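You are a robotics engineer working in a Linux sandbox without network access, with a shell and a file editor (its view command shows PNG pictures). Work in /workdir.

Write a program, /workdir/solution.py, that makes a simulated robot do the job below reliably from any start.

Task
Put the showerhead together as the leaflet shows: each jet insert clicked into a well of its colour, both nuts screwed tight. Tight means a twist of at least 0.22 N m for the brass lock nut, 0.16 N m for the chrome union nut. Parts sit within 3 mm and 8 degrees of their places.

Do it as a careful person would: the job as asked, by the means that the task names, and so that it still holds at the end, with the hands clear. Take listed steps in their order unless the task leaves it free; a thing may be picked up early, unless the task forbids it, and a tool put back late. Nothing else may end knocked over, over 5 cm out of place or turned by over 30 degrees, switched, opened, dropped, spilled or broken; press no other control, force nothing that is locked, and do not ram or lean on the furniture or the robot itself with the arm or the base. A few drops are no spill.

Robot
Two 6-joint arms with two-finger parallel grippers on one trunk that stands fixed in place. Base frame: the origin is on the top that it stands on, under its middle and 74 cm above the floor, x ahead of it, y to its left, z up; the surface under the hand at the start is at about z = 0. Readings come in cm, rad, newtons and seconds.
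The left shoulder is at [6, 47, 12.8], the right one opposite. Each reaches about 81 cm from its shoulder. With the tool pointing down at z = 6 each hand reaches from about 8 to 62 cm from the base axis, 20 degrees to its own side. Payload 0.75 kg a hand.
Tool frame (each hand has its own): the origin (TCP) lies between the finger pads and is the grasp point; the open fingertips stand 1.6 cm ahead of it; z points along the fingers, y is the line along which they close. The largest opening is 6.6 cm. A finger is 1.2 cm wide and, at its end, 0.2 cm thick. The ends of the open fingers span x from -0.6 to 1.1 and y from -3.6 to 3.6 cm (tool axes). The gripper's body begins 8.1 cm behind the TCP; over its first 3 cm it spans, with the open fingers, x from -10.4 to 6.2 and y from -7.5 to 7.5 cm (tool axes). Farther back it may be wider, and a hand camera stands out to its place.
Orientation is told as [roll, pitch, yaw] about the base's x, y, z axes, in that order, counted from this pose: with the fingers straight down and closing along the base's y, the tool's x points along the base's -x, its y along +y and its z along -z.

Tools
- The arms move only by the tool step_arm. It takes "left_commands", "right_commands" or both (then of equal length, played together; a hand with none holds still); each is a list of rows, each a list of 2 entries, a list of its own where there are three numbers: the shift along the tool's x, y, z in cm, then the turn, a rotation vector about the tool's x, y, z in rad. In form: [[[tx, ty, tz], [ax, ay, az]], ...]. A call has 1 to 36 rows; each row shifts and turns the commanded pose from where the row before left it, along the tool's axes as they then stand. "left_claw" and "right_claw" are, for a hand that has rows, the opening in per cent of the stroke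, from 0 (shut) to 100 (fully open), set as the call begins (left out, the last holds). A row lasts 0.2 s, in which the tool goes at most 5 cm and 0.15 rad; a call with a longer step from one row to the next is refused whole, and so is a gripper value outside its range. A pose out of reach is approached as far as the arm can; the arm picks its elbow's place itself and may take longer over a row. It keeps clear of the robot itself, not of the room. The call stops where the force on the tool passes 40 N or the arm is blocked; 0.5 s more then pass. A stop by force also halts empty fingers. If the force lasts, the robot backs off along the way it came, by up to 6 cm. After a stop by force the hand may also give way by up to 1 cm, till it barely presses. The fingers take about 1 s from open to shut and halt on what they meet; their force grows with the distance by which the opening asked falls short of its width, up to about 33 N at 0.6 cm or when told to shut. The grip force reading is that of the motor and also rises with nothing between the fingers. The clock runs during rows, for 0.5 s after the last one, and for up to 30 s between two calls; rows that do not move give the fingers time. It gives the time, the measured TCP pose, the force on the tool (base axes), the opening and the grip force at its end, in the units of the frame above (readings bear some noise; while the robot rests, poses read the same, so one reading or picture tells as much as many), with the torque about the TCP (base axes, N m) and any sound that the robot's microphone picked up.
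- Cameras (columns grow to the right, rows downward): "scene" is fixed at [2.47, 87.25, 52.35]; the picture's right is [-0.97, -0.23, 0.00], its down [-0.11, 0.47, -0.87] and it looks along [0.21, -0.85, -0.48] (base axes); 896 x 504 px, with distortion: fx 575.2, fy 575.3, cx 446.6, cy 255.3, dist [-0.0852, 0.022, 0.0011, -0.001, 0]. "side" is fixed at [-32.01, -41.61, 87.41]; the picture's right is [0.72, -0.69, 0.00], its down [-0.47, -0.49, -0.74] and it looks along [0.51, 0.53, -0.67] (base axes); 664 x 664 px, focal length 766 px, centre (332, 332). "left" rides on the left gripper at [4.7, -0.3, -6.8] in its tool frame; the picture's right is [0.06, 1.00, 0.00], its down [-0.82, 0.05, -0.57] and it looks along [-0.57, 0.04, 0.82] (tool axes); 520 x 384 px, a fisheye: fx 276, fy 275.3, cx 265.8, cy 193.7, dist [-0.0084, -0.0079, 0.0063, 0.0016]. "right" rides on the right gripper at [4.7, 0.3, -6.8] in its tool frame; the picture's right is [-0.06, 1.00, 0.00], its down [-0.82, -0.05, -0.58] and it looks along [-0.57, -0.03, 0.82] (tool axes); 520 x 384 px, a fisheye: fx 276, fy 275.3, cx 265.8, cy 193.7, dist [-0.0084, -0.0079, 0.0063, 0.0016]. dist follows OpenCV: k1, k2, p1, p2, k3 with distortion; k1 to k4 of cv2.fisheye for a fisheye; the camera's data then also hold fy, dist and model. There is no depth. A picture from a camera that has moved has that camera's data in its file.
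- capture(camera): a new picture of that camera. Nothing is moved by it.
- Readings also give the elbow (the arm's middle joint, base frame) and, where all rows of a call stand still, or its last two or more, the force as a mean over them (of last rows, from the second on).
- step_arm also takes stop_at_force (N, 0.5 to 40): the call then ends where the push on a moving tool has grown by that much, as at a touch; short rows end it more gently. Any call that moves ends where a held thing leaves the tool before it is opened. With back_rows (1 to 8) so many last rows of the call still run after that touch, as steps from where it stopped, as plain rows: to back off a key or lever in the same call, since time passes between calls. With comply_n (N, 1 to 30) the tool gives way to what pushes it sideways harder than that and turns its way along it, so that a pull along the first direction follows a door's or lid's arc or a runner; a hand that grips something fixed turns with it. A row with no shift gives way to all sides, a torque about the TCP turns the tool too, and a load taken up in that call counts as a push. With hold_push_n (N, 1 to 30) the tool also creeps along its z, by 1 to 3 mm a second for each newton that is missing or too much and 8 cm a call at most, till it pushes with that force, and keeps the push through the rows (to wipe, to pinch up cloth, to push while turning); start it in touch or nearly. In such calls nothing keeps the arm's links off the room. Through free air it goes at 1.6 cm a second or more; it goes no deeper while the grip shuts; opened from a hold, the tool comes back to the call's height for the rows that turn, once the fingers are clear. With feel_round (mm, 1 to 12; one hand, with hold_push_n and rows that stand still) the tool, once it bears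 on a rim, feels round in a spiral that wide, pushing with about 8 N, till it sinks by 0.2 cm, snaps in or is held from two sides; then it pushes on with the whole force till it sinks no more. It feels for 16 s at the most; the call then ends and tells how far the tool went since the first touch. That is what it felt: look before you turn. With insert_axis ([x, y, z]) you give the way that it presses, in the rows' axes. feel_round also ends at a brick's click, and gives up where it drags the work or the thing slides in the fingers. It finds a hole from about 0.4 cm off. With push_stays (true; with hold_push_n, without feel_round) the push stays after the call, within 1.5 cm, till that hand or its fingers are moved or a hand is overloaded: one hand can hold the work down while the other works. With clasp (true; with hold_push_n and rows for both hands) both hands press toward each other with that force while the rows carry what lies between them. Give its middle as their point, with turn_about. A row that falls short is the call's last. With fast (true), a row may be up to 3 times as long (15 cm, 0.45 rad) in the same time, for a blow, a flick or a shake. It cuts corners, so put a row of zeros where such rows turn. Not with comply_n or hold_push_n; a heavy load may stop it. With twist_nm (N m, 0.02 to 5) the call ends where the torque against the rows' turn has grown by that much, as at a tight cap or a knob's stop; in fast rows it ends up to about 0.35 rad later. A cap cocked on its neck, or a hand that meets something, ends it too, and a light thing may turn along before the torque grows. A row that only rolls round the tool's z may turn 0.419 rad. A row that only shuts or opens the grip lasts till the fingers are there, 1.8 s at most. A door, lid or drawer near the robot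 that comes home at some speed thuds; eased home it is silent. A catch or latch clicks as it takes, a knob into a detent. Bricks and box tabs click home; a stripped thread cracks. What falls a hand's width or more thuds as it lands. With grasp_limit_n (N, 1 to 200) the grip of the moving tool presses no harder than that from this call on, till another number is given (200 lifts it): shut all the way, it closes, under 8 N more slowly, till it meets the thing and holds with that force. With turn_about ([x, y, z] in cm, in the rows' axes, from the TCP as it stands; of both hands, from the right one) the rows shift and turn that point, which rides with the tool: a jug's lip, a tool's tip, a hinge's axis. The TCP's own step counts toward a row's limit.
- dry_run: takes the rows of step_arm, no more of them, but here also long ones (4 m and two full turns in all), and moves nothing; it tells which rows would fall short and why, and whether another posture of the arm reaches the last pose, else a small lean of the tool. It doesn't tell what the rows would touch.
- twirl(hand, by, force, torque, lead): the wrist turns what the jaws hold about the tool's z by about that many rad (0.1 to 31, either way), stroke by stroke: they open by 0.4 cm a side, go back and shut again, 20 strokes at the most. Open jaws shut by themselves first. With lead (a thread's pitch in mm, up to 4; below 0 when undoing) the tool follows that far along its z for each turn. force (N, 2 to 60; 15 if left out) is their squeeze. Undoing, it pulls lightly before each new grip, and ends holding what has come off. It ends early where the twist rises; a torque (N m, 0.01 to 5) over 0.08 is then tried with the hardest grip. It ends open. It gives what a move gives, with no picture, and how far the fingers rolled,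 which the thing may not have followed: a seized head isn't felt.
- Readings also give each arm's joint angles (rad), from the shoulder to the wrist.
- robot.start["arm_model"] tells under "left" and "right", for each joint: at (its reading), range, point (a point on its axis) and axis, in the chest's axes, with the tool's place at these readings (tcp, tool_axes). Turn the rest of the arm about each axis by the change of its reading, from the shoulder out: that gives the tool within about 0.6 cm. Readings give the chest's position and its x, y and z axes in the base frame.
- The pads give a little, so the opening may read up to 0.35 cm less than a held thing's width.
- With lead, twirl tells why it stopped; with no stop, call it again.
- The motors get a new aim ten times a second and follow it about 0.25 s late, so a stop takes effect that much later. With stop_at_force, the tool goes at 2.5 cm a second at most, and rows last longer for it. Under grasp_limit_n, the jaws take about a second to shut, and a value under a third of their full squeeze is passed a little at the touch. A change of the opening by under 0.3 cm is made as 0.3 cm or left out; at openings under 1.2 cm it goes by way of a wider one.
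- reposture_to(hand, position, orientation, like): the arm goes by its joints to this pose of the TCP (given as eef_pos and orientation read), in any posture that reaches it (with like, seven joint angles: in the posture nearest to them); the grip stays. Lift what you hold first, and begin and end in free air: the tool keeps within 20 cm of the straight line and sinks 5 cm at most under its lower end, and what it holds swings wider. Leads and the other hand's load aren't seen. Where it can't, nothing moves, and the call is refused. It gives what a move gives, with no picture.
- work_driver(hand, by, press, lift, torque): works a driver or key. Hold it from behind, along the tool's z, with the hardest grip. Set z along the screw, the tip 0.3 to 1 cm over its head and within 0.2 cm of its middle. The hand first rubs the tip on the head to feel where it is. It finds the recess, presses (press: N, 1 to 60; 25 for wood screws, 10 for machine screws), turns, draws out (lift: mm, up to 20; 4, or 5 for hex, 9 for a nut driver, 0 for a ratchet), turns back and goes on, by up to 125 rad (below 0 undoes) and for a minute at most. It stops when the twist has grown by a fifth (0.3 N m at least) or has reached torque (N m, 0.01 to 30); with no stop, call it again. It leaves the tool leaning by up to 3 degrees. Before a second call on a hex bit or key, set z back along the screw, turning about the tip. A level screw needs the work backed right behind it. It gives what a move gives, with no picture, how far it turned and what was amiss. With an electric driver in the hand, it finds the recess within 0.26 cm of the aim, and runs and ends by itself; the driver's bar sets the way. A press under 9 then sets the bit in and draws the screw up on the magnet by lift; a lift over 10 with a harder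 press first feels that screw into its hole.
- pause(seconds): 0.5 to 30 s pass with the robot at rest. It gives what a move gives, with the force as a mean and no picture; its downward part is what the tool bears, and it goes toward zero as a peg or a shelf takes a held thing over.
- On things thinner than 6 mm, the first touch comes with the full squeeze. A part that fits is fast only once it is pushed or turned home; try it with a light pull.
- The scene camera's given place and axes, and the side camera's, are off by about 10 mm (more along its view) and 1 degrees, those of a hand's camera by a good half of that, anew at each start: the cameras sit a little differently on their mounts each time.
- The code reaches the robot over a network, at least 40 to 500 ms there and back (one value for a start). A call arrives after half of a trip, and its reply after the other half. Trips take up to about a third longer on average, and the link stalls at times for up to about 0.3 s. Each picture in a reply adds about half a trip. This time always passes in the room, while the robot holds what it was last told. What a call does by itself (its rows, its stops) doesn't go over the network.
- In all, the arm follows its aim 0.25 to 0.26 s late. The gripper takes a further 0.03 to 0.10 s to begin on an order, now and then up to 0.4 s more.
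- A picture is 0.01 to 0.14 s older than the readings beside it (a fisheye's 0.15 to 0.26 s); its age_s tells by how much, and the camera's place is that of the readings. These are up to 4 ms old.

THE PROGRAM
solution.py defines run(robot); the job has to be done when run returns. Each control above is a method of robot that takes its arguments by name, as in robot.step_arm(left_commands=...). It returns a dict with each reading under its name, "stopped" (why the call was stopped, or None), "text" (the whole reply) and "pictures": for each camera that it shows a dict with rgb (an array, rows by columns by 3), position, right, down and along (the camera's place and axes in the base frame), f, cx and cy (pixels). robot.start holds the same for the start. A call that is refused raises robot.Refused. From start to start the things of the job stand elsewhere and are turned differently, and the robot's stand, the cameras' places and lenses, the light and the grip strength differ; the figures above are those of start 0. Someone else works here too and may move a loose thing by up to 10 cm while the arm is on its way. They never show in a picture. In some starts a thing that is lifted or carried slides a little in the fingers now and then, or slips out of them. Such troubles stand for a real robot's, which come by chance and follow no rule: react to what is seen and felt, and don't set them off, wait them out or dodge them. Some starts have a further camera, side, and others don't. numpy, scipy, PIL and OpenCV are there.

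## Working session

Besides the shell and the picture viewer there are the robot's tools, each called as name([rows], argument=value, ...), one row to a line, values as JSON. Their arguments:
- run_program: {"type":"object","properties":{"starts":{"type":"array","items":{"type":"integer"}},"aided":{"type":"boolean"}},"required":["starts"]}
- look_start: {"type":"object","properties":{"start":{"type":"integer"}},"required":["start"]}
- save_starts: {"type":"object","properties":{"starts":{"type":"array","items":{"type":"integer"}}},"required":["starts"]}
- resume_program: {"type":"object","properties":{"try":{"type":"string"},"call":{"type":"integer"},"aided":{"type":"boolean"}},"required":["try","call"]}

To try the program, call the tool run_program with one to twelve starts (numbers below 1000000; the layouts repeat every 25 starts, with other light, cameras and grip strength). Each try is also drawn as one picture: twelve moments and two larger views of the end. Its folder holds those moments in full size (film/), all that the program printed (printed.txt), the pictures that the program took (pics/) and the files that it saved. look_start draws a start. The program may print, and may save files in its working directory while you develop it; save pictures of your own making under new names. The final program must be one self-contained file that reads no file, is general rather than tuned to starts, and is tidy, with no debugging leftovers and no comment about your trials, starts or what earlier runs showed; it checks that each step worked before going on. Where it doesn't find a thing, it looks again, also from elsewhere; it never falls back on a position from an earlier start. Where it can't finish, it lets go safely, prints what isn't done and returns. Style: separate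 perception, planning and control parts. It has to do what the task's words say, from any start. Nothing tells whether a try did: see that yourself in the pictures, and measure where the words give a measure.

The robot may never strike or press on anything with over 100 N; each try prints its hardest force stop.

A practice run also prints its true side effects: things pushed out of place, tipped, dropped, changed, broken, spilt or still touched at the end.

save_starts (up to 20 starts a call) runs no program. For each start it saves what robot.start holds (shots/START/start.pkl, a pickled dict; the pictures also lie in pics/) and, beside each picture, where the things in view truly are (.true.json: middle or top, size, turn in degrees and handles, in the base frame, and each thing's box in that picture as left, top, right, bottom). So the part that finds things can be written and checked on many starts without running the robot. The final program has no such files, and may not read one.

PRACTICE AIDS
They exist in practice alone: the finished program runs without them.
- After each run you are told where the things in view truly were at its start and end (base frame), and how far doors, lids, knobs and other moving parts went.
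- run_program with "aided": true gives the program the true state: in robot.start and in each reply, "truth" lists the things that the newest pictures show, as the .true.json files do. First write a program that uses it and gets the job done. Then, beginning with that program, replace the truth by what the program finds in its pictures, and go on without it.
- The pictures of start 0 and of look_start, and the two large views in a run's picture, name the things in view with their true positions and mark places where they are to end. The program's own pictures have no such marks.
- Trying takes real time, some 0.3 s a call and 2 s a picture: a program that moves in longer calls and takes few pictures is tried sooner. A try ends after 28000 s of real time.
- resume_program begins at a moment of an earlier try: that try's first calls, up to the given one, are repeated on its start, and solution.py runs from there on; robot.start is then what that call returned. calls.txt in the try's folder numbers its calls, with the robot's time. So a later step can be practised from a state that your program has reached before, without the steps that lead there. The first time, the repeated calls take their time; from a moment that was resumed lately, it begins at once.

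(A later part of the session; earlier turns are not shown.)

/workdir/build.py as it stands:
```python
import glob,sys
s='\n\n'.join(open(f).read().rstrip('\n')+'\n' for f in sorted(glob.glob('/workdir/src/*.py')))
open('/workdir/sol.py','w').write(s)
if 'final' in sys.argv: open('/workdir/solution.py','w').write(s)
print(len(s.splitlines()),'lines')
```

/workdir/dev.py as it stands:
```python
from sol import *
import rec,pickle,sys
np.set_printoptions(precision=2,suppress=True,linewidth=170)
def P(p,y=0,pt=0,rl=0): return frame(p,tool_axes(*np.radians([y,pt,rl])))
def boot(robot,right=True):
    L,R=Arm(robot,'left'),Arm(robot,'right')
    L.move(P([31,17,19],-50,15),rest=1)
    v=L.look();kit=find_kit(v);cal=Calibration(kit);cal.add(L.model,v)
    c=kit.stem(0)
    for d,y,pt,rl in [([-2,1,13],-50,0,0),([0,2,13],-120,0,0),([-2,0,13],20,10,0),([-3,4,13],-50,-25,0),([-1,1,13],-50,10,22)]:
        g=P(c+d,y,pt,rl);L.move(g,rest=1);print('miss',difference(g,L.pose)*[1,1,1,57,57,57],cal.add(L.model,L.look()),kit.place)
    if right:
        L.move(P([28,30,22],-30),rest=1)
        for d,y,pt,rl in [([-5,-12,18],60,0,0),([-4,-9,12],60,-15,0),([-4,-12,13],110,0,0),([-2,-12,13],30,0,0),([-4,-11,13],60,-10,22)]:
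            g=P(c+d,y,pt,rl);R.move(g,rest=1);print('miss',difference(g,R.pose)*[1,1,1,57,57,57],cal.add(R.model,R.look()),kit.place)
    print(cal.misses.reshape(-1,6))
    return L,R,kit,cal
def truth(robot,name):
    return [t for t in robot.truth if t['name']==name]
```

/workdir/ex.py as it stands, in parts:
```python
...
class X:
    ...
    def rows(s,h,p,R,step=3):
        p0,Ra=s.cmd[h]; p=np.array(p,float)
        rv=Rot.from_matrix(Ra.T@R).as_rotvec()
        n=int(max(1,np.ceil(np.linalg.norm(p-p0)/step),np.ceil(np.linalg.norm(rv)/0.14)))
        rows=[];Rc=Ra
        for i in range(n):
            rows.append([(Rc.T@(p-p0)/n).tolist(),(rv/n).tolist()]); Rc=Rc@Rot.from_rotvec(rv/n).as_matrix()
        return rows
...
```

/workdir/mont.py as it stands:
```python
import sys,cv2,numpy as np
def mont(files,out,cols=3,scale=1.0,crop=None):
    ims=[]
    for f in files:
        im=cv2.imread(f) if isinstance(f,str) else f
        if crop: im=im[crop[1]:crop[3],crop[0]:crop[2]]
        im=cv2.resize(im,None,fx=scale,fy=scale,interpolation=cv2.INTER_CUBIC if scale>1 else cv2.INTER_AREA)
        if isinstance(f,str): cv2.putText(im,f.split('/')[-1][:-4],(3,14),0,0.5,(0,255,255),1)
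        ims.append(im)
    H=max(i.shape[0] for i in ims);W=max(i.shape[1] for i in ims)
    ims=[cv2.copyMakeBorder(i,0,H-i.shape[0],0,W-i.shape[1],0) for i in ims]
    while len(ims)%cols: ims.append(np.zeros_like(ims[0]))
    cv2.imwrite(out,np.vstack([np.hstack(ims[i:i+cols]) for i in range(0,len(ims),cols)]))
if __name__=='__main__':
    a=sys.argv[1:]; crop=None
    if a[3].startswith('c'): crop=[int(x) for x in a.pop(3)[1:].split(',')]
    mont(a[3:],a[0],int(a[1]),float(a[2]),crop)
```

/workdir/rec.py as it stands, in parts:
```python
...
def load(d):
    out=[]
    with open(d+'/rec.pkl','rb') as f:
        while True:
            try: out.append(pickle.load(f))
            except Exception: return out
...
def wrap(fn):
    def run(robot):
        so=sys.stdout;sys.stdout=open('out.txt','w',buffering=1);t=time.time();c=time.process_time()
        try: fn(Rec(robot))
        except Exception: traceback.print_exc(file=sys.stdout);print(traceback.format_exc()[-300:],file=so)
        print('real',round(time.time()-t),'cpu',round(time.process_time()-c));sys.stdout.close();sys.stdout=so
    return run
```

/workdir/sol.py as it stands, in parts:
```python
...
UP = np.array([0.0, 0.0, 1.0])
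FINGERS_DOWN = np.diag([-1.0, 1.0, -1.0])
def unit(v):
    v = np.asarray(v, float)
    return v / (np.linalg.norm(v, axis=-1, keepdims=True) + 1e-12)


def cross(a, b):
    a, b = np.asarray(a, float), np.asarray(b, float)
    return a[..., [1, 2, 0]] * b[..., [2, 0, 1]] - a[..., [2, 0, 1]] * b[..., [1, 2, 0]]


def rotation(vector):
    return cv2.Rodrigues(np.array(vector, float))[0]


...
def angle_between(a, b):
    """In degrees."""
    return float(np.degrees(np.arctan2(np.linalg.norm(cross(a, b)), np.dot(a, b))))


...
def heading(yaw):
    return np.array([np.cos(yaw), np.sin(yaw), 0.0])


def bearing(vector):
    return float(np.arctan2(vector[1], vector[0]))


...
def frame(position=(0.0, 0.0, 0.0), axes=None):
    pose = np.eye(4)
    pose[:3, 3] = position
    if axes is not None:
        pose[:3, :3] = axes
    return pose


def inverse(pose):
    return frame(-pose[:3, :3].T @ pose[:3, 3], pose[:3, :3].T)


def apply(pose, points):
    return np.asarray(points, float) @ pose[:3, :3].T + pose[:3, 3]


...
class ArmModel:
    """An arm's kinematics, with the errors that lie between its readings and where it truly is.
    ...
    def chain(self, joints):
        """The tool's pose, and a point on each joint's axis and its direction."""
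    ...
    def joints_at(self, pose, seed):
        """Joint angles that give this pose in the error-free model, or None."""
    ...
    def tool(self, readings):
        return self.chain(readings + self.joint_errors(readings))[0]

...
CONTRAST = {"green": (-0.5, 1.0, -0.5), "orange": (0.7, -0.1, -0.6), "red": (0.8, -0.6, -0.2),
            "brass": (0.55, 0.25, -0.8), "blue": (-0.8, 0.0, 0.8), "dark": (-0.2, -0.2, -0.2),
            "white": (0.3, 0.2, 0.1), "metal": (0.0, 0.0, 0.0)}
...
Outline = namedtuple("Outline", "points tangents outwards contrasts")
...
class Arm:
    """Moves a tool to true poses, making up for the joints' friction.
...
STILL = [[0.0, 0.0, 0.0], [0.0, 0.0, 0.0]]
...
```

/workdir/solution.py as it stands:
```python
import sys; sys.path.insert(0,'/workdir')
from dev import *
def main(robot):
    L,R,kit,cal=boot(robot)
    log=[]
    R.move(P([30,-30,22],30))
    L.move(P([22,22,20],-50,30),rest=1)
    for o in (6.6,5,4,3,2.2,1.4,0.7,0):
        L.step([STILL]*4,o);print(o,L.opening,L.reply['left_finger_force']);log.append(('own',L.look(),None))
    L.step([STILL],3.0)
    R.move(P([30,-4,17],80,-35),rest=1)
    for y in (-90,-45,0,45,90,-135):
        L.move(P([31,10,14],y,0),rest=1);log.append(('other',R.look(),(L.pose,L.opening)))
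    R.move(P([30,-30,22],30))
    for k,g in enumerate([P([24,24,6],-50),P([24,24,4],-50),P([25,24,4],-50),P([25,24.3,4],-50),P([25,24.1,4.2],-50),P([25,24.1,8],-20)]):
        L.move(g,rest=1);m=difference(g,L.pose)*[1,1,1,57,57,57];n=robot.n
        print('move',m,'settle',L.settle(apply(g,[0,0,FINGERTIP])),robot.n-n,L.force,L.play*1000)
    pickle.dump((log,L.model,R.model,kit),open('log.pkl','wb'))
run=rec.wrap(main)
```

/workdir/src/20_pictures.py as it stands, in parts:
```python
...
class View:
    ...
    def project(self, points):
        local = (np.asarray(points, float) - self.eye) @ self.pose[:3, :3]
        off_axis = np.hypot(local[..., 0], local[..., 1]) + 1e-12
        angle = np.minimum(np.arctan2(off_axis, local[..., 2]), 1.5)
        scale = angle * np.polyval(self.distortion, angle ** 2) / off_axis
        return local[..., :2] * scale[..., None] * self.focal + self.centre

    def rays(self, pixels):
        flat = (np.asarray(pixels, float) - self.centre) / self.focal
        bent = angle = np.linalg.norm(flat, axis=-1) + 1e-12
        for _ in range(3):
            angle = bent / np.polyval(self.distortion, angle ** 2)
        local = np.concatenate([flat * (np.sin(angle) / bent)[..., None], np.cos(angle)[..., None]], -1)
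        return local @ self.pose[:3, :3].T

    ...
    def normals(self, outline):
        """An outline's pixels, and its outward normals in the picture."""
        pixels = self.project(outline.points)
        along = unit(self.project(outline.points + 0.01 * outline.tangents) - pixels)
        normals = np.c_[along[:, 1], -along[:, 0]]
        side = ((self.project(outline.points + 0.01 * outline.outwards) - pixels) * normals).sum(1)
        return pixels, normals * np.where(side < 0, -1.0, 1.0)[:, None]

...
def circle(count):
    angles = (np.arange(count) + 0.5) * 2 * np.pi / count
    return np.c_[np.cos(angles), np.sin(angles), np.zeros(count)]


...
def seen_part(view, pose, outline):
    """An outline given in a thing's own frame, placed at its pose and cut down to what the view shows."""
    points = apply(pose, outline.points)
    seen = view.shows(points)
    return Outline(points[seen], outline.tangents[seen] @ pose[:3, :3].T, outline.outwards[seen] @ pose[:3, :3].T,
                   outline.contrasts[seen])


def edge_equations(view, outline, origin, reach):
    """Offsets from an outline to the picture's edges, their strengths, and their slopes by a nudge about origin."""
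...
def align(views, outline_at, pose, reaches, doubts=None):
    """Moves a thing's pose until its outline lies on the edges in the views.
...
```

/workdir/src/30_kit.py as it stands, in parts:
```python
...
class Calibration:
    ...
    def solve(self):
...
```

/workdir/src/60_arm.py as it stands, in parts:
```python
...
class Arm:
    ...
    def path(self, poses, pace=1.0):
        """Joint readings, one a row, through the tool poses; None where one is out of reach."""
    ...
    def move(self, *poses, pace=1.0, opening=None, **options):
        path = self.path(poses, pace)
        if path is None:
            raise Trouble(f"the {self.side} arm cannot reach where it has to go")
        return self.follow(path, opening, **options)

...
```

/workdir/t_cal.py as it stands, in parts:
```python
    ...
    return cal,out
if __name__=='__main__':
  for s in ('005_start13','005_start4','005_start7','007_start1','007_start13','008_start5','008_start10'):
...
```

View /workdir/v/a.png

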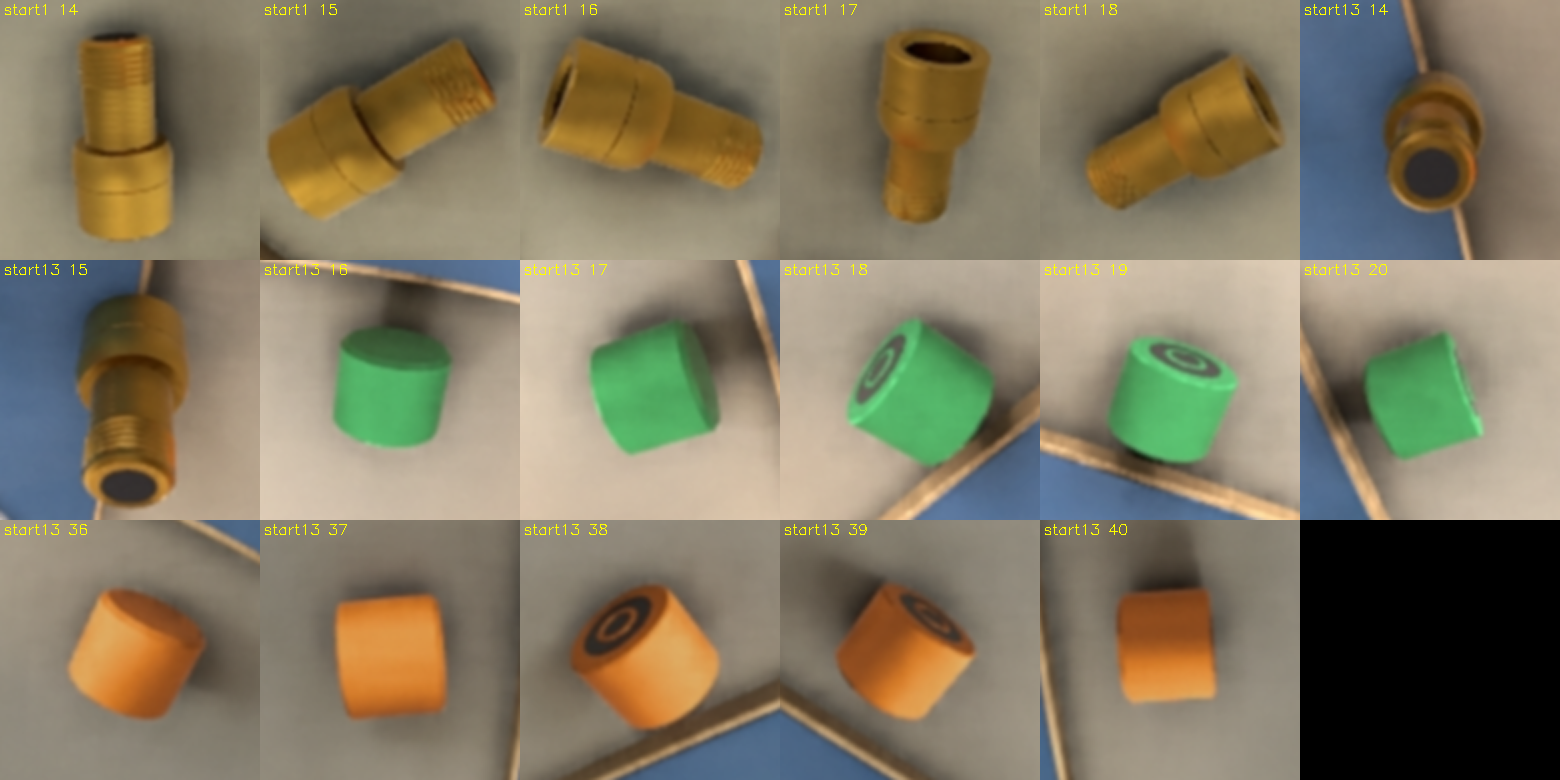

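```bash
cd /workdir && cat > src/40_shapes.py <<'E'
# =============================================================================
# Perception: the parts' shapes
# =============================================================================

class Shape:
    """A turned part. Its frame has the origin in the middle of its foot and z along its axis.

    The profile runs from the top down round the outside, as (radius, height, paint of the next stretch).
    """

    def __init__(self, name, profile):
        self.name = name
        self.corners = np.array([corner[:2] for corner in profile], float)
        self.paints = [corner[2] for corner in profile[:-1]]
        self.contrasts = np.array([CONTRAST[paint] for paint in self.paints] + [(0.0, 0.0, 0.0)])
        self.radius, self.height = self.corners.max(0)

    def cast(self, eye, rays):
        """Which stretch of the profile each ray meets first (-1 for none), and how far from the eye."""
        (r0, z0), (dr, dz) = self.corners[:-1].T, np.diff(self.corners, axis=0).T
        dz = np.where(np.abs(dz) < 1e-3, 1e-3, dz)
        rise = rays[:, 2:] + 1e-9
        slope = rays[:, :2, None] / rise[:, None]
        start, change = eye[:2, None] + slope * (z0 - eye[2]), slope * dz
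        a = (change ** 2).sum(1) - dr ** 2 + 1e-12
        b = (start * change).sum(1) - r0 * dr
        root = b ** 2 - a * ((start ** 2).sum(1) - r0 ** 2)
        shares = (-b + np.array([-1, 1])[:, None, None] * np.sqrt(np.maximum(root, 0))) / a
        distances = (z0 + shares * dz - eye[2]) / rise
        distances = np.where((root >= 0) & (shares >= 0) & (shares <= 1) & (distances > 0), distances, np.inf).min(0)
        nearest = distances.min(1)
        return np.where(np.isfinite(nearest), distances.argmin(1), -1), nearest

    def lines(self, eye):
        """Points and tangents on the rims and on the flanks' contours; and which lie on a sharp rim."""
        points, tangents, sharp = [], [], []
        stretches = np.diff(self.corners, axis=0)
        for k, (radius, height) in enumerate(self.corners):
            if radius > 0:
                ring = circle(int(np.clip(32 * radius, 12, 90)))
                points.append(radius * ring + height * UP)
                tangents.append(cross(UP, ring))
                bend = unit(stretches[k - 1]) @ unit(stretches[k % len(stretches)])
                sharp.append(np.full(len(ring), bend < 0.5))
        for (radius, height), (dr, dz) in zip(self.corners, stretches):
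            cosine = (radius + dr / min(dz, -1e-6) * (eye[2] - height)) / (np.hypot(*eye[:2]) + 1e-9)
            if dz < -0.25 and abs(cosine) < 0.97:
                count = int(-5 * dz) + 1
                for side in (1, -1):
                    outward = heading(bearing(eye) + side * np.arccos(cosine))
                    shares = (np.arange(count)[:, None] + 0.5) / count
                    points.append((radius + shares * dr) * outward + (height + shares * dz) * UP)
                    tangents.append(np.tile(dr * outward + dz * UP, (count, 1)))
                    sharp.append(np.zeros(count, bool))
        return np.vstack(points), unit(np.vstack(tangents)), np.concatenate(sharp)

    def outline(self, view, pose):
        """The edges that a view shows of the part at this pose."""
        eye = apply(inverse(pose), view.eye)
        points, tangents, sharp = self.lines(eye)
        distances = np.linalg.norm(points - eye, axis=1)
        outwards = unit(cross(points - eye, tangents))
        (inside, near), (outside, far), (before, _), (beyond, _) = (
            self.cast(eye, unit(points - eye + pixels / view.focal[0] * distances[:, None] * outwards))
            for pixels in (-0.05, 0.05, -1.2, 1.2))
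        contrasts = self.contrasts[before] - self.contrasts[beyond]
        on_top = np.abs(np.minimum(near, far) - distances) < 0.2
        steps = np.abs(np.minimum(near, 1e3) - np.minimum(far, 1e3)) > 0.4
        painted = (self.contrasts[inside] != self.contrasts[outside]).any(1)
        keep = on_top & (steps | painted | (sharp & (inside != outside) & (before >= 0) & (beyond >= 0)))
        return seen_part(view, pose, Outline(points[keep], tangents[keep], outwards[keep], contrasts[keep]))

    def lowest(self, pose):
        """The height of the part's lowest point."""
        upright = pose[2, 2]
        return pose[2, 3] + (self.corners @ [-np.sqrt(max(1 - upright ** 2, 0.0) + 1e-6), upright]).min()

    def middle(self, pose):
        return apply(pose, self.height / 2 * UP)
E
cat > prof.py <<'E'
# profiles as functions of free dims
PR={
'insert':(dict(a=.27,b=.47,c=.85,R=1.2,ch=.1,cb=.1,H=1.9),lambda d,p:[(0,d.H,'dark'),(d.a,d.H,p),(d.b,d.H,'dark'),(d.c,d.H,p),(d.R-d.ch,d.H,p),(d.R,d.H-d.ch,p),(d.R,d.cb,p),(d.R-d.cb,0,p),(0,0,None)]),
'spreader disc':(dict(r=.9,R=1.6,t=.4,RR=6.,H=1.8),lambda d,p:[(d.r,0,'metal'),(d.r,d.H,'white'),(d.R,d.H,'white'),(d.R,d.t,'white'),(d.RR,d.t,'white'),(d.RR,0,'white'),(d.r,0,None)]),
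'back shell':(dict(r=.9,R=1.95,t=3.6,RR=7.,s=2.,H=4.7,r2=6.5,t2=2.6),lambda d,p:[(d.r,d.t,'metal'),(d.r,d.H,'metal'),(d.R,d.H,'metal'),(d.R,d.t,'metal'),(d.r2,d.t2,'metal'),(d.RR,d.s,'metal'),(d.RR,0,'metal'),(0,0,None)]),
'rubber washer':(dict(r=.9,R=1.65,H=.5,ch=.08),lambda d,p:[(d.r,0,'dark'),(d.r,d.H,'dark'),(d.R-d.ch,d.H,'dark'),(d.R,d.H-d.ch,'dark'),(d.R,d.ch,'dark'),(d.R-d.ch,0,'dark'),(d.r,0,None)]),
'brass lock nut':(dict(h=.5,f=2.1,r=1.25,R=1.55,b=1.4,RR=1.87,H=2.6),lambda d,p:[(0,d.f,'dark'),(d.h,d.f,'brass'),(d.r,d.f,'brass'),(d.r,d.H,'brass'),(d.R,d.H,'brass'),(d.R,d.b,'brass'),(d.RR,d.b,'brass'),(d.RR,0,'brass'),(.8,0,'dark'),(0,0,None)]),
'red strainer':(dict(r=.65,t=.25,R=1.15,H=1.4,ch=.1),lambda d,p:[(0,d.H,'metal'),(d.r-d.ch,d.H,'metal'),(d.r,d.H-d.ch,'metal'),(d.r,d.t,'red'),(d.R,d.t,'red'),(d.R,0,'red'),(0,0,None)]),
'brass swivel':(dict(h=.55,r=.85,s=2.05,r2=1.05,s2=1.6,R=1.2,i=.8,H=4.4,ch=.08),lambda d,p:[(0,d.H,'dark'),(d.h,d.H,'brass'),(d.r-d.ch,d.H,'brass'),(d.r,d.H-d.ch,'brass'),(d.r,d.s,'brass'),(d.r2,d.s,'brass'),(d.R,d.s2,'brass'),(d.R,0,'brass'),(d.i,0,'dark'),(0,0,None)]),
'chrome union nut':(dict(r=.87,R=1.8,s=2.6,RR=1.88,H=3.2),lambda d,p:[(0,d.H,'dark'),(d.r,d.H,'metal'),(d.R,d.H,'metal'),(d.RR,d.s,'metal'),(d.RR,0,'metal'),(1.55,0,'dark'),(0,0,None)]),
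}
E
cat > t_prof.py <<'E'
from t_cal import *
from mont import mont
from prof import PR
from types import SimpleNamespace as NS
D=pickle.load(open('/tmp/D.pkl','rb'))
def tpose(t,H):
    return None
def draw(v,sh,pose,sc=3,size=None):
    o=sh.outline(v,pose);px=v.project(o.points);c=(px.min(0)+px.max(0))/2;n=size or int(np.ptp(px,axis=0).max()+24);sc=300/n
    im=cv2.resize(cv2.getRectSubPix((255*(v.rgb[...,::-1]/255)**.75).astype(np.uint8),(n,n),tuple(map(float,c))),(300,300),interpolation=cv2.INTER_CUBIC)
    for p,k in zip(px,o.contrasts): cv2.circle(im,tuple(np.rint(((p-c+n/2)*sc-.5)*4).astype(int)),4,(0,0,255) if k.any() else (255,0,255),-1,cv2.LINE_AA,2)
    return im
if __name__=='__main__':
  ims=[]
  for key in sys.argv[1].split(','):
    key=[k for k in PR if key in k][0];d0,fn=PR[key];names=list(d0);x=np.array([d0[n] for n in names],float)
    mk=lambda x,p:Shape(key,fn(NS(**dict(zip(names,x))),p))
    G=[]
    for s,(cal,out) in D.items():
        g={}
        for tag,v,T in out:
            if key in tag:
                t=min([t for t in T if t['name']==tag],key=lambda t:np.linalg.norm(t['centre']-v.tool[:3,3]));g.setdefault((tag,round(t['centre'][1]/5)),(t,[]))[1].append(v)
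        for (tag,_),(t,vs) in g.items():
            if 'shell' in key: vs=vs+[v for tg,v,T in out if tg=='cal' and v.model is vs[0].model][:0]
            p=tag.split()[0];sh=mk(x,p);best=None;vs2=vs
            c=np.array(t['centre'],float)
            for yaw in (np.radians(np.arange(0,360,20)) if t['tilt']>5 else [0]):
              for dx,dy in ([(0,0)] if t['tilt']>5 else [(a,b) for a in(-.4,0,.4) for b in(-.4,0,.4)]):
                R=rotation(UP*yaw)@rotation([0,np.radians(t['tilt']),0]);pose=frame(c+[dx,dy,0]-R[:,2]*sh.height/2,R)
                db=(lambda q:q[:2,2]/.003) if t['tilt']<5 else None
                f=align(vs,sh.outline,pose,(10,7,5,3),db)
                if best is None or f.share>best.share: best=f
            G.append([p,vs,best.pose,db,t])
    for reach in (4,3,3,2,2):
        A=[];b=[]
        H=np.diag([1/.15**2]*len(x));rhs=H@(np.array([d0[n] for n in names])-x)
        for g in G:
            p,vs,pose,db,t=g;sh=mk(x,p);f=align(vs,sh.outline,pose,(reach,),db);g[2]=pose=f.pose;rows=[]
            for v in vs:
                o=sh.outline(v,pose);tab=edge_equations(v,o,pose[:3,3],reach);px,n=v.normals(o)
                loc=apply(inverse(pose),o.points);r=np.hypot(*loc[:,:2].T);rz=np.c_[r,loc[:,2]];c=sh.corners;e=np.diff(c,axis=0)
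                u=np.clip(((rz[:,None]-c[:-1])*e).sum(2)/(e*e).sum(1),0,1);k=np.linalg.norm(c[:-1]+u[...,None]*e-rz[:,None],axis=2).argmin(1);u=u[np.arange(len(k)),k][:,None]
                J=[]
                for i in range(len(x)):
                    c2=mk(x+1e-3*np.eye(len(x))[i],p).corners;q=c2[k]*(1-u)+c2[k+1]*u
                    J.append(((v.project(apply(pose,np.c_[loc[:,:2]*(q[:,:1]/r[:,None]),q[:,1]]))-px)*n).sum(1)/1e-3)
                rows.append(np.c_[tab,np.array(J).T])
            T=np.vstack(rows);w=np.clip((T[:,1]-1.5)/4,0,1)/(max(.5,reach/3)**2+T[:,0]**2)/3;J=T[:,2:];M=J.T@(w[:,None]*J);r=J.T@(w*T[:,0])
            M[:6,:6]+=np.diag([1,1,1]+([1e5,1e5,10] if db else [10]*3));K=M[6:,:6]@np.linalg.inv(M[:6,:6]);H+=M[6:,6:]-K@M[:6,6:];rhs+=r[6:]-K@r[:6];g.append(f)
        x=x+np.linalg.solve(H,rhs)
    print(key,{n:round(float(a),2) for n,a in zip(names,x)},np.sqrt(np.diag(np.linalg.inv(H))))
    n=0
    for g in G:
        sh=mk(x,g[0]);print('   ',sh.middle(g[2])-g[4]['centre'],round(angle_between(g[2][:3,2],UP)),g[4]['tilt'],round(g[-1].share,2))
        for v in g[1][:2] if len(g[1])<3 else g[1][2:4]:
            if n<4: ims.append(draw(v,sh,g[2]));n+=1
  mont(ims,'v/a.png',4)
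E
python3 build.py; time python3 t_prof.py insert,disc,washer,lock
```

```text
830 linesTraceback (most recent call last):
  File "/workdir/t_prof.py", line 39, in <module>
    p,vs,pose,db,t=g;sh=mk(x,p);f=align(vs,sh.outline,pose,(reach,),db);g[2]=pose=f.pose;rows=[]
    ^^^^^^^^^^^^^^
ValueError: too many values to unpack (expected 5)

real	0m1.817s
user	0m1.733s
sys	0m0.246s
```

View /workdir/v/a.png

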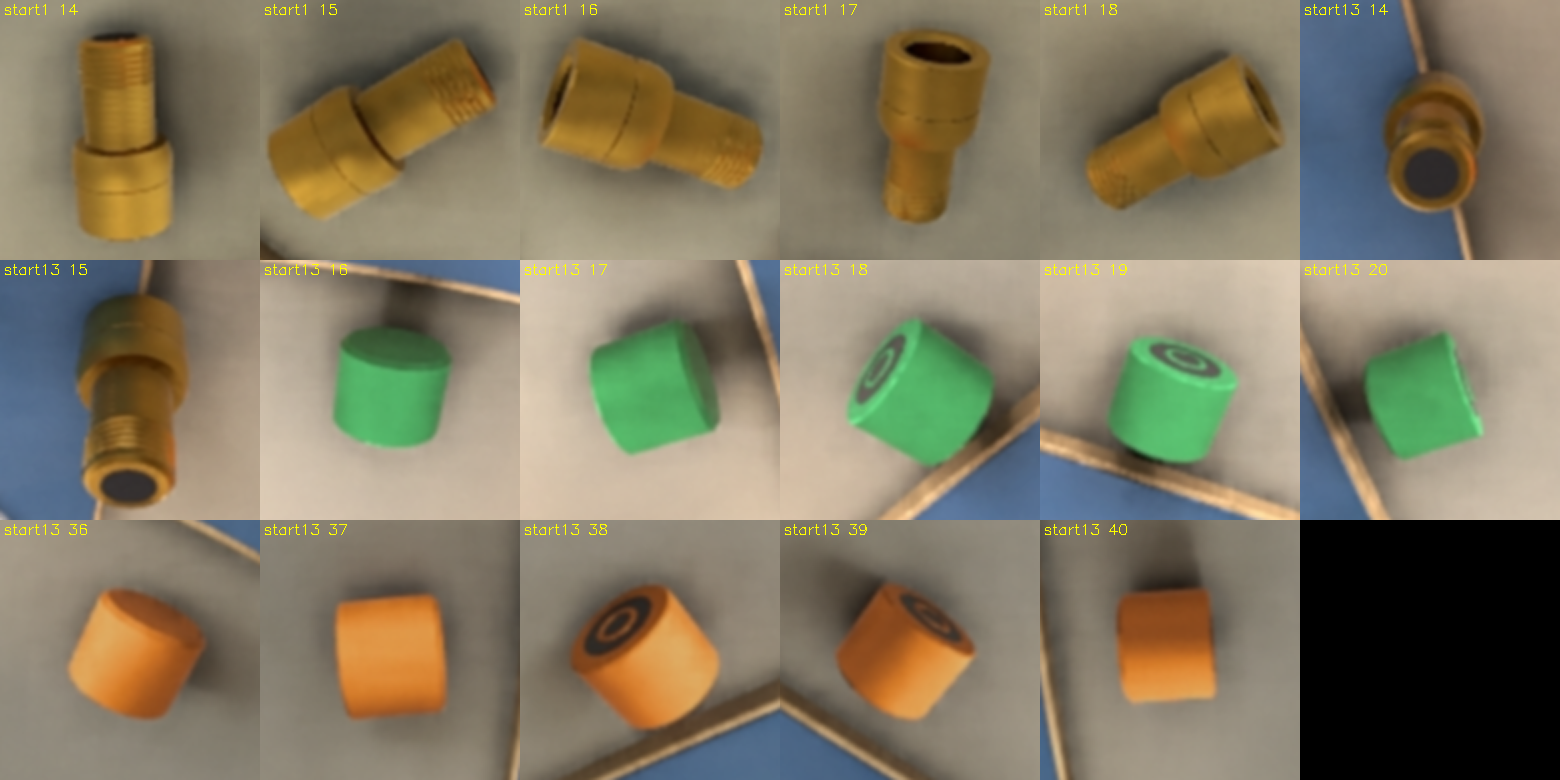

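```bash
cd /workdir && sed -i 's/p,vs,pose,db,t=g;/p,vs,pose,db,t=g[:5];/' t_prof.py && rm v/a.png; time python3 t_prof.py insert,disc,washer,lock
```

```text
insert {'a': 0.28, 'b': 0.46, 'c': 0.79, 'R': 1.19, 'ch': 0.06, 'cb': 0.12, 'H': 1.89} [0.02 0.01 0.01 0.   0.01 0.02 0.01]
    [ 0.15  0.04 -0.01] 90 90 0.93
    [0.14 0.05 0.05] 90 90 0.95
spreader disc {'r': 0.95, 'R': 1.68, 't': 0.19, 'RR': 5.97, 'H': 1.58} [0.01 0.   0.03 0.01 0.03]
    [-0.29  0.06  0.2 ] 0 0 0.84
    [0.11 0.02 0.16] 0 0 0.74
rubber washer {'r': 0.92, 'R': 1.66, 'H': 0.56, 'ch': 0.08} [0.01 0.01 0.02 0.02]
    [-0.2   0.07 -0.  ] 0 0 0.76
    [ 0.14  0.04 -0.02] 0 0 0.78
brass lock nut {'h': 0.48, 'f': 2.04, 'r': 1.29, 'R': 1.46, 'b': 1.36, 'RR': 1.85, 'H': 2.57} [0.01 0.02 0.   0.   0.02 0.   0.02]
    [-0.28  0.02  0.07] 0 0 0.83
    [0.17 0.04 0.01] 0 0 0.74
real	0m3.046s
user	0m2.966s
sys	0m0.248s
```

View /workdir/v/a.png

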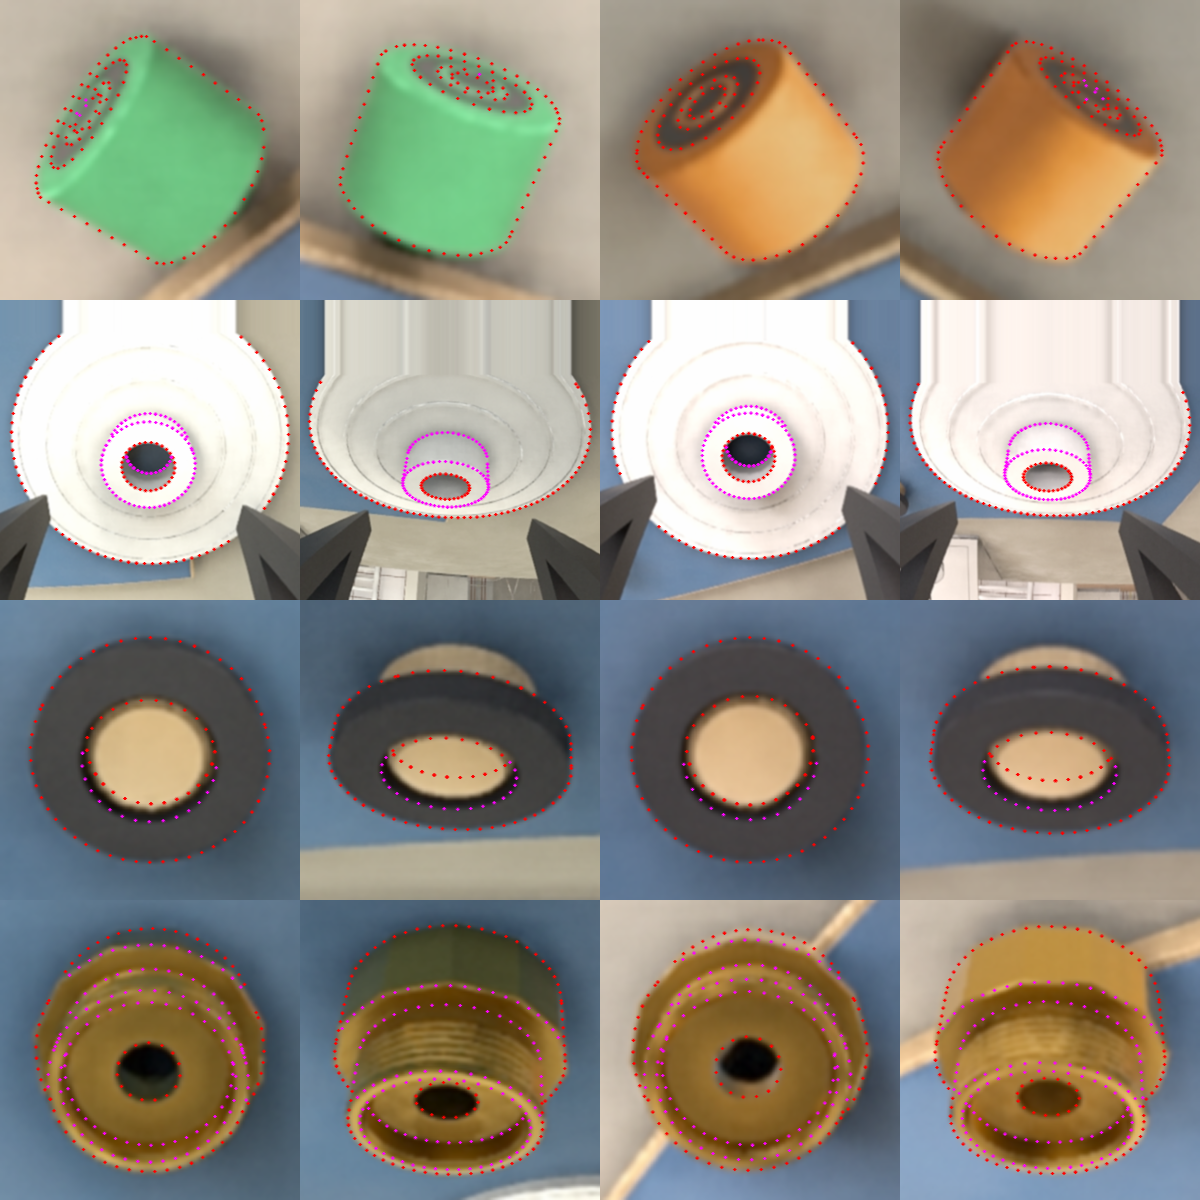

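```bash
cd /workdir && rm v/a.png; time python3 t_prof.py shell,strainer,swivel,union
```

```text
back shell {'r': 0.95, 'R': 2.04, 't': 3.65, 'RR': 6.91, 's': 2.0, 'H': 4.84, 'r2': 6.68, 't2': 2.41} [0.   0.   0.08 0.06 0.12 0.08 0.02 0.08]
    [-0.2  -0.01 -0.05] 0 0 0.81
    [ 0.17  0.07 -0.07] 0 0 0.7
red strainer {'r': 0.65, 't': 0.16, 'R': 1.16, 'H': 1.34, 'ch': 0.19} [0.01 0.02 0.01 0.06 0.06]
    [-0.2  -0.05  0.05] 0 0 0.89
    [0.19 0.03 0.08] 0 0 0.92
brass swivel {'h': 0.5, 'r': 0.79, 's': 2.0, 'r2': 1.04, 's2': 1.7, 'R': 1.12, 'i': 0.81, 'H': 4.39, 'ch': 0.11} [0.01 0.   0.01 0.01 0.05 0.   0.02 0.01 0.02]
    [-0.28  0.04  0.06] 97 98 0.82
    [0.15 0.05 0.08] 0 0 0.87
chrome union nut {'r': 0.88, 'R': 1.87, 's': 2.59, 'RR': 1.88, 'H': 3.21} [0.01 0.01 0.15 0.01 0.04]
    [-0.22 -0.01  0.03] 0 0 0.88
real	0m3.137s
user	0m2.744s
sys	0m0.437s
```

View /workdir/v/a.png

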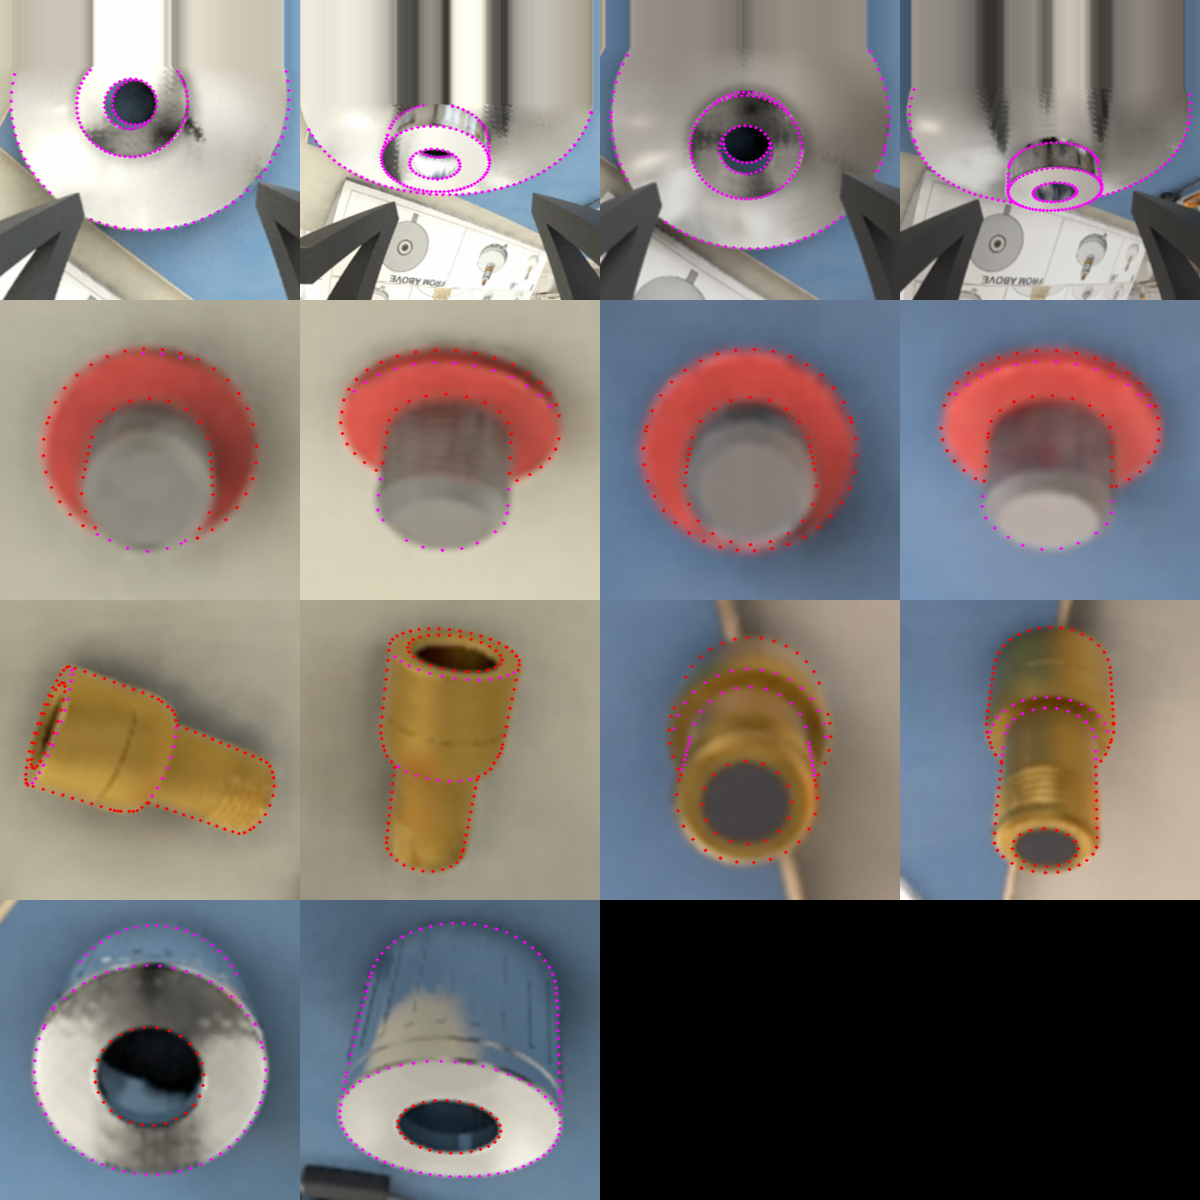

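```bash
cd /workdir && cat >> src/40_shapes.py <<'E'


def insert_shape(colour):
    return Shape(colour + " jet insert", [
        (0, 1.9, "dark"), (0.28, 1.9, colour), (0.46, 1.9, "dark"), (0.79, 1.9, colour), (1.13, 1.9, colour),
        (1.2, 1.83, colour), (1.2, 0.12, colour), (1.08, 0, colour), (0, 0)])


INSERTS = {colour: insert_shape(colour) for colour in ("green", "orange")}
DISC = Shape("spreader disc", [
    (0.95, 0.2, "metal"), (0.95, 1.8, "white"), (1.69, 1.8, "white"), (1.69, 0.41, "white"), (5.98, 0.41, "white"),
    (5.98, 0, "white"), (1.1, 0, "metal"), (0.95, 0.2)])
SHELL = Shape("back shell", [
    (0.95, 3.55, "metal"), (0.95, 4.7, "metal"), (2.02, 4.7, "metal"), (2.02, 3.55, "metal"), (6.7, 2.3, "metal"),
    (6.95, 1.9, "metal"), (6.95, 0, "metal"), (6.7, 0, "metal"), (6.6, 2.1, "metal"), (0.95, 3.55)])
WASHER = Shape("rubber washer", [
    (0.92, 0.3, "dark"), (0.92, 0.53, "dark"), (1.58, 0.53, "dark"), (1.66, 0.45, "dark"), (1.66, 0.08, "dark"),
    (1.58, 0, "dark"), (1.0, 0, "dark"), (0.92, 0.3)])
LOCK_NUT = Shape("brass lock nut", [
    (0, 2.06, "dark"), (0.48, 2.06, "brass"), (1.29, 2.06, "brass"), (1.29, 2.6, "brass"), (1.47, 2.6, "brass"),
    (1.47, 1.38, "brass"), (1.86, 1.38, "brass"), (1.86, 0, "brass"), (0.85, 0, "dark"), (0, 0)])
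STRAINER = Shape("red strainer", [
    (0, 1.38, "metal"), (0.47, 1.38, "metal"), (0.65, 1.2, "metal"), (0.65, 0.19, "red"), (1.15, 0.19, "red"),
    (1.15, 0, "red"), (0, 0)])
SWIVEL = Shape("brass swivel", [
    (0, 4.4, "dark"), (0.5, 4.4, "brass"), (0.68, 4.4, "brass"), (0.79, 4.29, "brass"), (0.79, 2.0, "brass"),
    (1.04, 2.0, "brass"), (1.17, 1.55, "brass"), (1.11, 0, "brass"), (0.81, 0, "dark"), (0, 0)])
UNION_NUT = Shape("chrome union nut", [
    (0, 3.2, "dark"), (0.88, 3.2, "metal"), (1.87, 3.2, "metal"), (1.88, 0, "metal"), (1.55, 0, "dark"), (0, 0)])
E
python3 build.py; cat > t_srv.py <<'E'
from dev import *
def series(d,h='left'):
    L=rec.load(d);st=L[0][2];M=ArmModel(st,h)
    def J(r):
        ax=Rotation.from_euler('xyz',r[h+'_orientation']).as_matrix()@FINGERS_DOWN
        return M.joints_at(frame(r[h+'_eef_pos'],ax),np.array(r[h+'_joint angles'])[M.used])
    q=J(st);cmd=M.chain(q)[0];a=q;out=[]
    for i,(n,k,r) in enumerate(L):
        if n=='step_arm' and h+'_commands' in k:
            a0=a
            for t,w in k[h+'_commands']: cmd=cmd@frame(t,rotation(w));a=M.joints_at(cmd,a)
            q2=J(r);out.append((i,len(k[h+'_commands']),a-a0,q2-q,a-q2,np.array(r[h+'_joint angles'])[M.used]-q2));q=q2
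    return out
if __name__=='__main__':
    np.set_printoptions(precision=1,linewidth=200,formatter={'float':lambda x:f'{x:6.1f}'})
    for i,n,da,dq,e,z in series(sys.argv[1])[-31:]: print(i,n,da*1e3,dq*1e3,e*1e3)
E
python3 t_srv.py runs/008_start5
```

```text
859 lines
52 9 [  11.9  -26.2   26.7  -34.4   -4.3  789.5] [   9.2   -7.8   18.9  -31.8   -9.5  792.4] [   0.1  -22.0    1.7   10.0   -1.2    4.8]
54 19 [  -8.1   23.7  -18.4   25.5   11.1 -2094.5] [  -8.1    4.4   -6.5   25.8    7.2 -2089.3] [   0.0   -2.7  -10.2    9.7    2.7   -0.4]
55 18 [  -2.0    1.8   -3.5    6.6    2.9 -1840.8] [  -3.4    1.8   -4.8    8.0    5.1 -1843.0] [   1.5   -2.7   -8.9    8.3    0.5    1.9]
58 16 [ -61.9 -393.8  812.8  -36.9 -438.0 1422.5] [ -63.3 -381.4  800.7  -40.2 -432.2 1425.5] [   2.8  -15.1    3.3   11.6   -5.3   -1.1]
59 1 [  20.8   30.3  -16.3   -0.0    0.0   -0.0] [  17.2   10.7   -1.7   -2.3   -6.9    1.5] [   6.4    4.5  -11.3   13.9    1.7   -2.6]
60 1 [  -6.5  -26.9   19.9   -0.0    0.0    0.0] [  -9.6   -2.3    1.5    5.2    1.8  -14.6] [   9.4  -20.1    7.0    8.7   -0.1   11.9]
61 1 [   8.0   -4.2    3.4   -0.0   -0.0    0.0] [   3.2   -5.9    4.2   -0.1   -0.3    3.3] [  14.3  -18.3    6.3    8.9    0.1    8.6]
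62 1 [   2.1   25.8  -18.5   -0.0    0.0   -0.0] [   8.2    1.8    0.3   -2.6   -5.1    2.6] [   8.3    5.6  -12.6   11.4    5.2    6.0]
63 1 [  -9.2  -25.2   19.0    0.0   -0.0   -0.0] [  -4.5   -0.8    8.1   -2.3   -2.3    2.8] [   3.5  -18.8   -1.7   13.7    7.6    3.2]
64 3 [ -13.4   74.0   14.5   41.4  -58.7  -10.6] [ -20.4   56.0    7.3   42.1  -48.3  -15.1] [  10.4   -0.8    5.6   12.9   -2.9    7.7]
65 1 [  -3.8   -0.3    0.3    0.0   -0.0    0.0] [  -1.1    0.9    2.7    0.1   -5.8    4.6] [   7.8   -1.9    3.1   12.8    2.9    3.2]
66 1 [  -2.6  -28.5    1.5   -0.0    0.0   -0.0] [  -2.5  -13.0    2.8    4.5   -1.6   -7.4] [   7.7  -17.5    1.8    8.3    4.6   10.6]
67 1 [  -2.7   26.8   -0.1    0.0   -0.0    0.0] [   0.9   11.1    1.4   -3.1   -0.7    8.9] [   4.0   -1.7    0.3   11.4    5.3    1.7]
68 1 [  -1.8  -20.7  -15.2   -0.0   -0.0    0.0] [  -3.6   -2.5   -3.2    2.2    0.8   -5.0] [   5.8  -20.0  -11.6    9.2    4.4    6.6]
69 1 [   0.4   -1.1   14.4    0.0    0.0   -0.0] [  -0.6   -2.9   -1.6   -1.6    1.2    5.5] [   6.8  -18.2    4.4   10.8    3.2    1.2]
70 2 [ -12.4   36.2  -31.3  -29.9    0.4  -22.4] [ -14.1   19.0  -19.8  -24.0    2.3  -24.9] [   8.5   -1.0   -7.1    4.9    1.3    3.7]
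71 1 [   7.9    0.4   14.3   -0.0    0.0    0.0] [   6.7    2.4    0.2   -7.6    0.4    2.5] [   9.8   -3.0    7.0   12.5    0.9    1.2]
72 2 [ -14.8  -27.0   10.6   19.7   -4.1   -6.4] [  -9.2  -14.0   11.9   15.3   -1.1   -1.8] [   4.2  -16.1    5.6   16.9   -2.1   -3.4]
73 1 [  -5.5   20.7  -17.4   -0.0    0.0    0.0] [  -5.5    2.7   -1.5    5.2   -2.2   -1.8] [   4.2    2.0  -10.2   11.7    0.1   -1.5]
74 1 [  -2.3    3.1   -0.5    0.0   -0.0   -0.0] [  -4.9    3.3   -1.2    0.1   -1.9   -5.1] [   6.8    1.8   -9.5   11.6    2.0    3.6]
75 1 [   7.2  -19.0   16.4   -0.0    0.0    0.0] [   2.2   -4.9    3.6   -0.1    1.2    2.3] [  11.8  -12.3    3.3   11.7    0.8    1.3]
76 1 [   0.4   18.5  -16.5    0.0   -0.0   -0.0] [   1.5    6.3   -1.9    0.1   -0.3   -1.5] [  10.7   -0.1  -11.2   11.5    1.1    2.8]
77 1 [  -6.0  -16.5   -0.3    0.0   -0.0   -0.0] [  -3.2    0.6   -1.1    1.3   -1.3   -6.1] [   7.9  -17.2  -10.5   10.2    2.4    8.9]
78 2 [  15.6   -4.8   -7.9  -20.3   18.0   15.0] [  10.0   -6.3   -6.8  -17.1   16.9   14.2] [  13.6  -15.6  -11.5    7.0    3.4    9.8]
79 1 [   6.0   22.0   -5.6   -0.0    0.0    0.0] [   6.9    4.1   -4.7   -1.3   -1.4    1.6] [  12.7    2.2  -12.4    8.3    4.7    8.1]
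80 7 [  -9.9  -94.9  -57.0   16.6  132.1  519.4] [  -1.5  -76.6  -61.9   10.8  136.6  522.5] [   4.4  -16.1   -7.5   14.1    0.2    5.1]
81 1 [  -5.6   17.7   16.1   -0.0   -0.0    0.0] [  -3.6   -0.3    6.1    1.0   -0.5    0.9] [   2.4    1.9    2.5   13.1    0.8    4.2]
82 1 [  -2.6    1.0  -15.7   -0.0    0.0    0.0] [  -0.7   -0.5   -0.6    0.1    3.1    6.3] [   0.5    3.3  -12.5   13.0   -2.3   -2.1]
83 1 [  -1.9    3.0   -6.5   -0.0    0.0   -0.0] [  -0.3    4.6  -11.1   -1.5    2.5    0.6] [  -1.1    1.7   -7.9   14.4   -4.9   -2.7]
84 1 [  -0.8   -0.1   17.6    0.0   -0.0    0.0] [  -0.6    0.3    5.4    1.1   -6.4    2.6] [  -1.3    1.3    4.3   13.3    1.5   -5.3]
85 1 [  -0.8  -21.8    2.8    0.0    0.0    0.0] [  -5.4   -8.7    7.0    4.2    2.1   -7.3] [   3.2  -11.8    0.1    9.2   -0.6    2.0]
```

```bash
cd /workdir && python3 - <<'E'
from t_srv import *
S=series('runs/008_start5');z=np.array([s[5] for s in S]);print(z.mean(0)*1e3,z.std(0)*1e3)
L=rec.load('runs/008_start5');print(L[60][1]);print(L[60][2]['text'])
E
cat > solution.py <<'E'
import sys; sys.path.insert(0,'/workdir')
from dev import *
def main(robot):
    L=Arm(robot,'left')
    L.move(P([34,10,14],-50,0),rest=1)
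    def rep(n,rows,**k):
        for i in range(n): robot.step_arm(left_commands=rows,**k)
    rep(4,[STILL]);rep(6,[[[0.002,0,0],[0,0,0]]])
    rep(10,[[[0,0.05,0],[0,0,0]]]);rep(10,[[[0,-0.05,0],[0,0,0]]])
    rep(12,[[[0,0,0.1],[0,0,0]]]);rep(14,[[[0,0,-0.1],[0,0,0]]])
    for k in range(4):
        rep(1,[[[0,0,0.2],[0,0,0]]]*10);rep(1,[[[0,0,-0.2],[0,0,0]]]*10)
run=rec.wrap(main)
E
```

```text
[ 0.27  0.01  0.08  0.22 -0.13 -0.02] [0.77 0.83 0.87 0.78 1.04 1.02]
{'left_commands': [[[0.5386505571314664, 0.21018079387248179, -0.3063881672277855], [0.00016795582141886488, -0.007134923170709338, -0.006364411604608868]]]}
time_s: 91.4
left_eef_pos: [23.98, 23.73, 6.08]
left_orientation: [-0.014, -0.016, -0.873]
left_contact_force: [1.1, -2.2, -1.0]
left_torque: [0.01, -0.06, -0.01]
left_gripper_width: 3.0
left_finger_force: 0.1
left_joint angles: [0.904, -0.052, 0.0, 2.225, 0.016, 0.951, 0.023]
left_elbow: [8.7, 43.61, 43.09]
right_eef_pos: [29.44, -30.27, 22.02]
right_orientation: [0.026, -0.003, 0.443]
right_contact_force: [1.3, 1.7, 0.7]
right_torque: [0.06, -0.06, -0.01]
right_gripper_width: 6.59
right_finger_force: 0.0
right_joint angles: [0.602, -0.239, 0.0, 1.855, 0.024, 1.518, 0.157]
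right_elbow: [4.89, -47.7, 43.4]
left joints allow a turn about the tool's z of: [2.967, -2.967]
chest position: [-0.01, -0.01, 12.79]
chest axes: [[1.0, 0.0, 0.0], [0.0, 1.0, 0.0], [0.0, 0.0, 1.0]]
```

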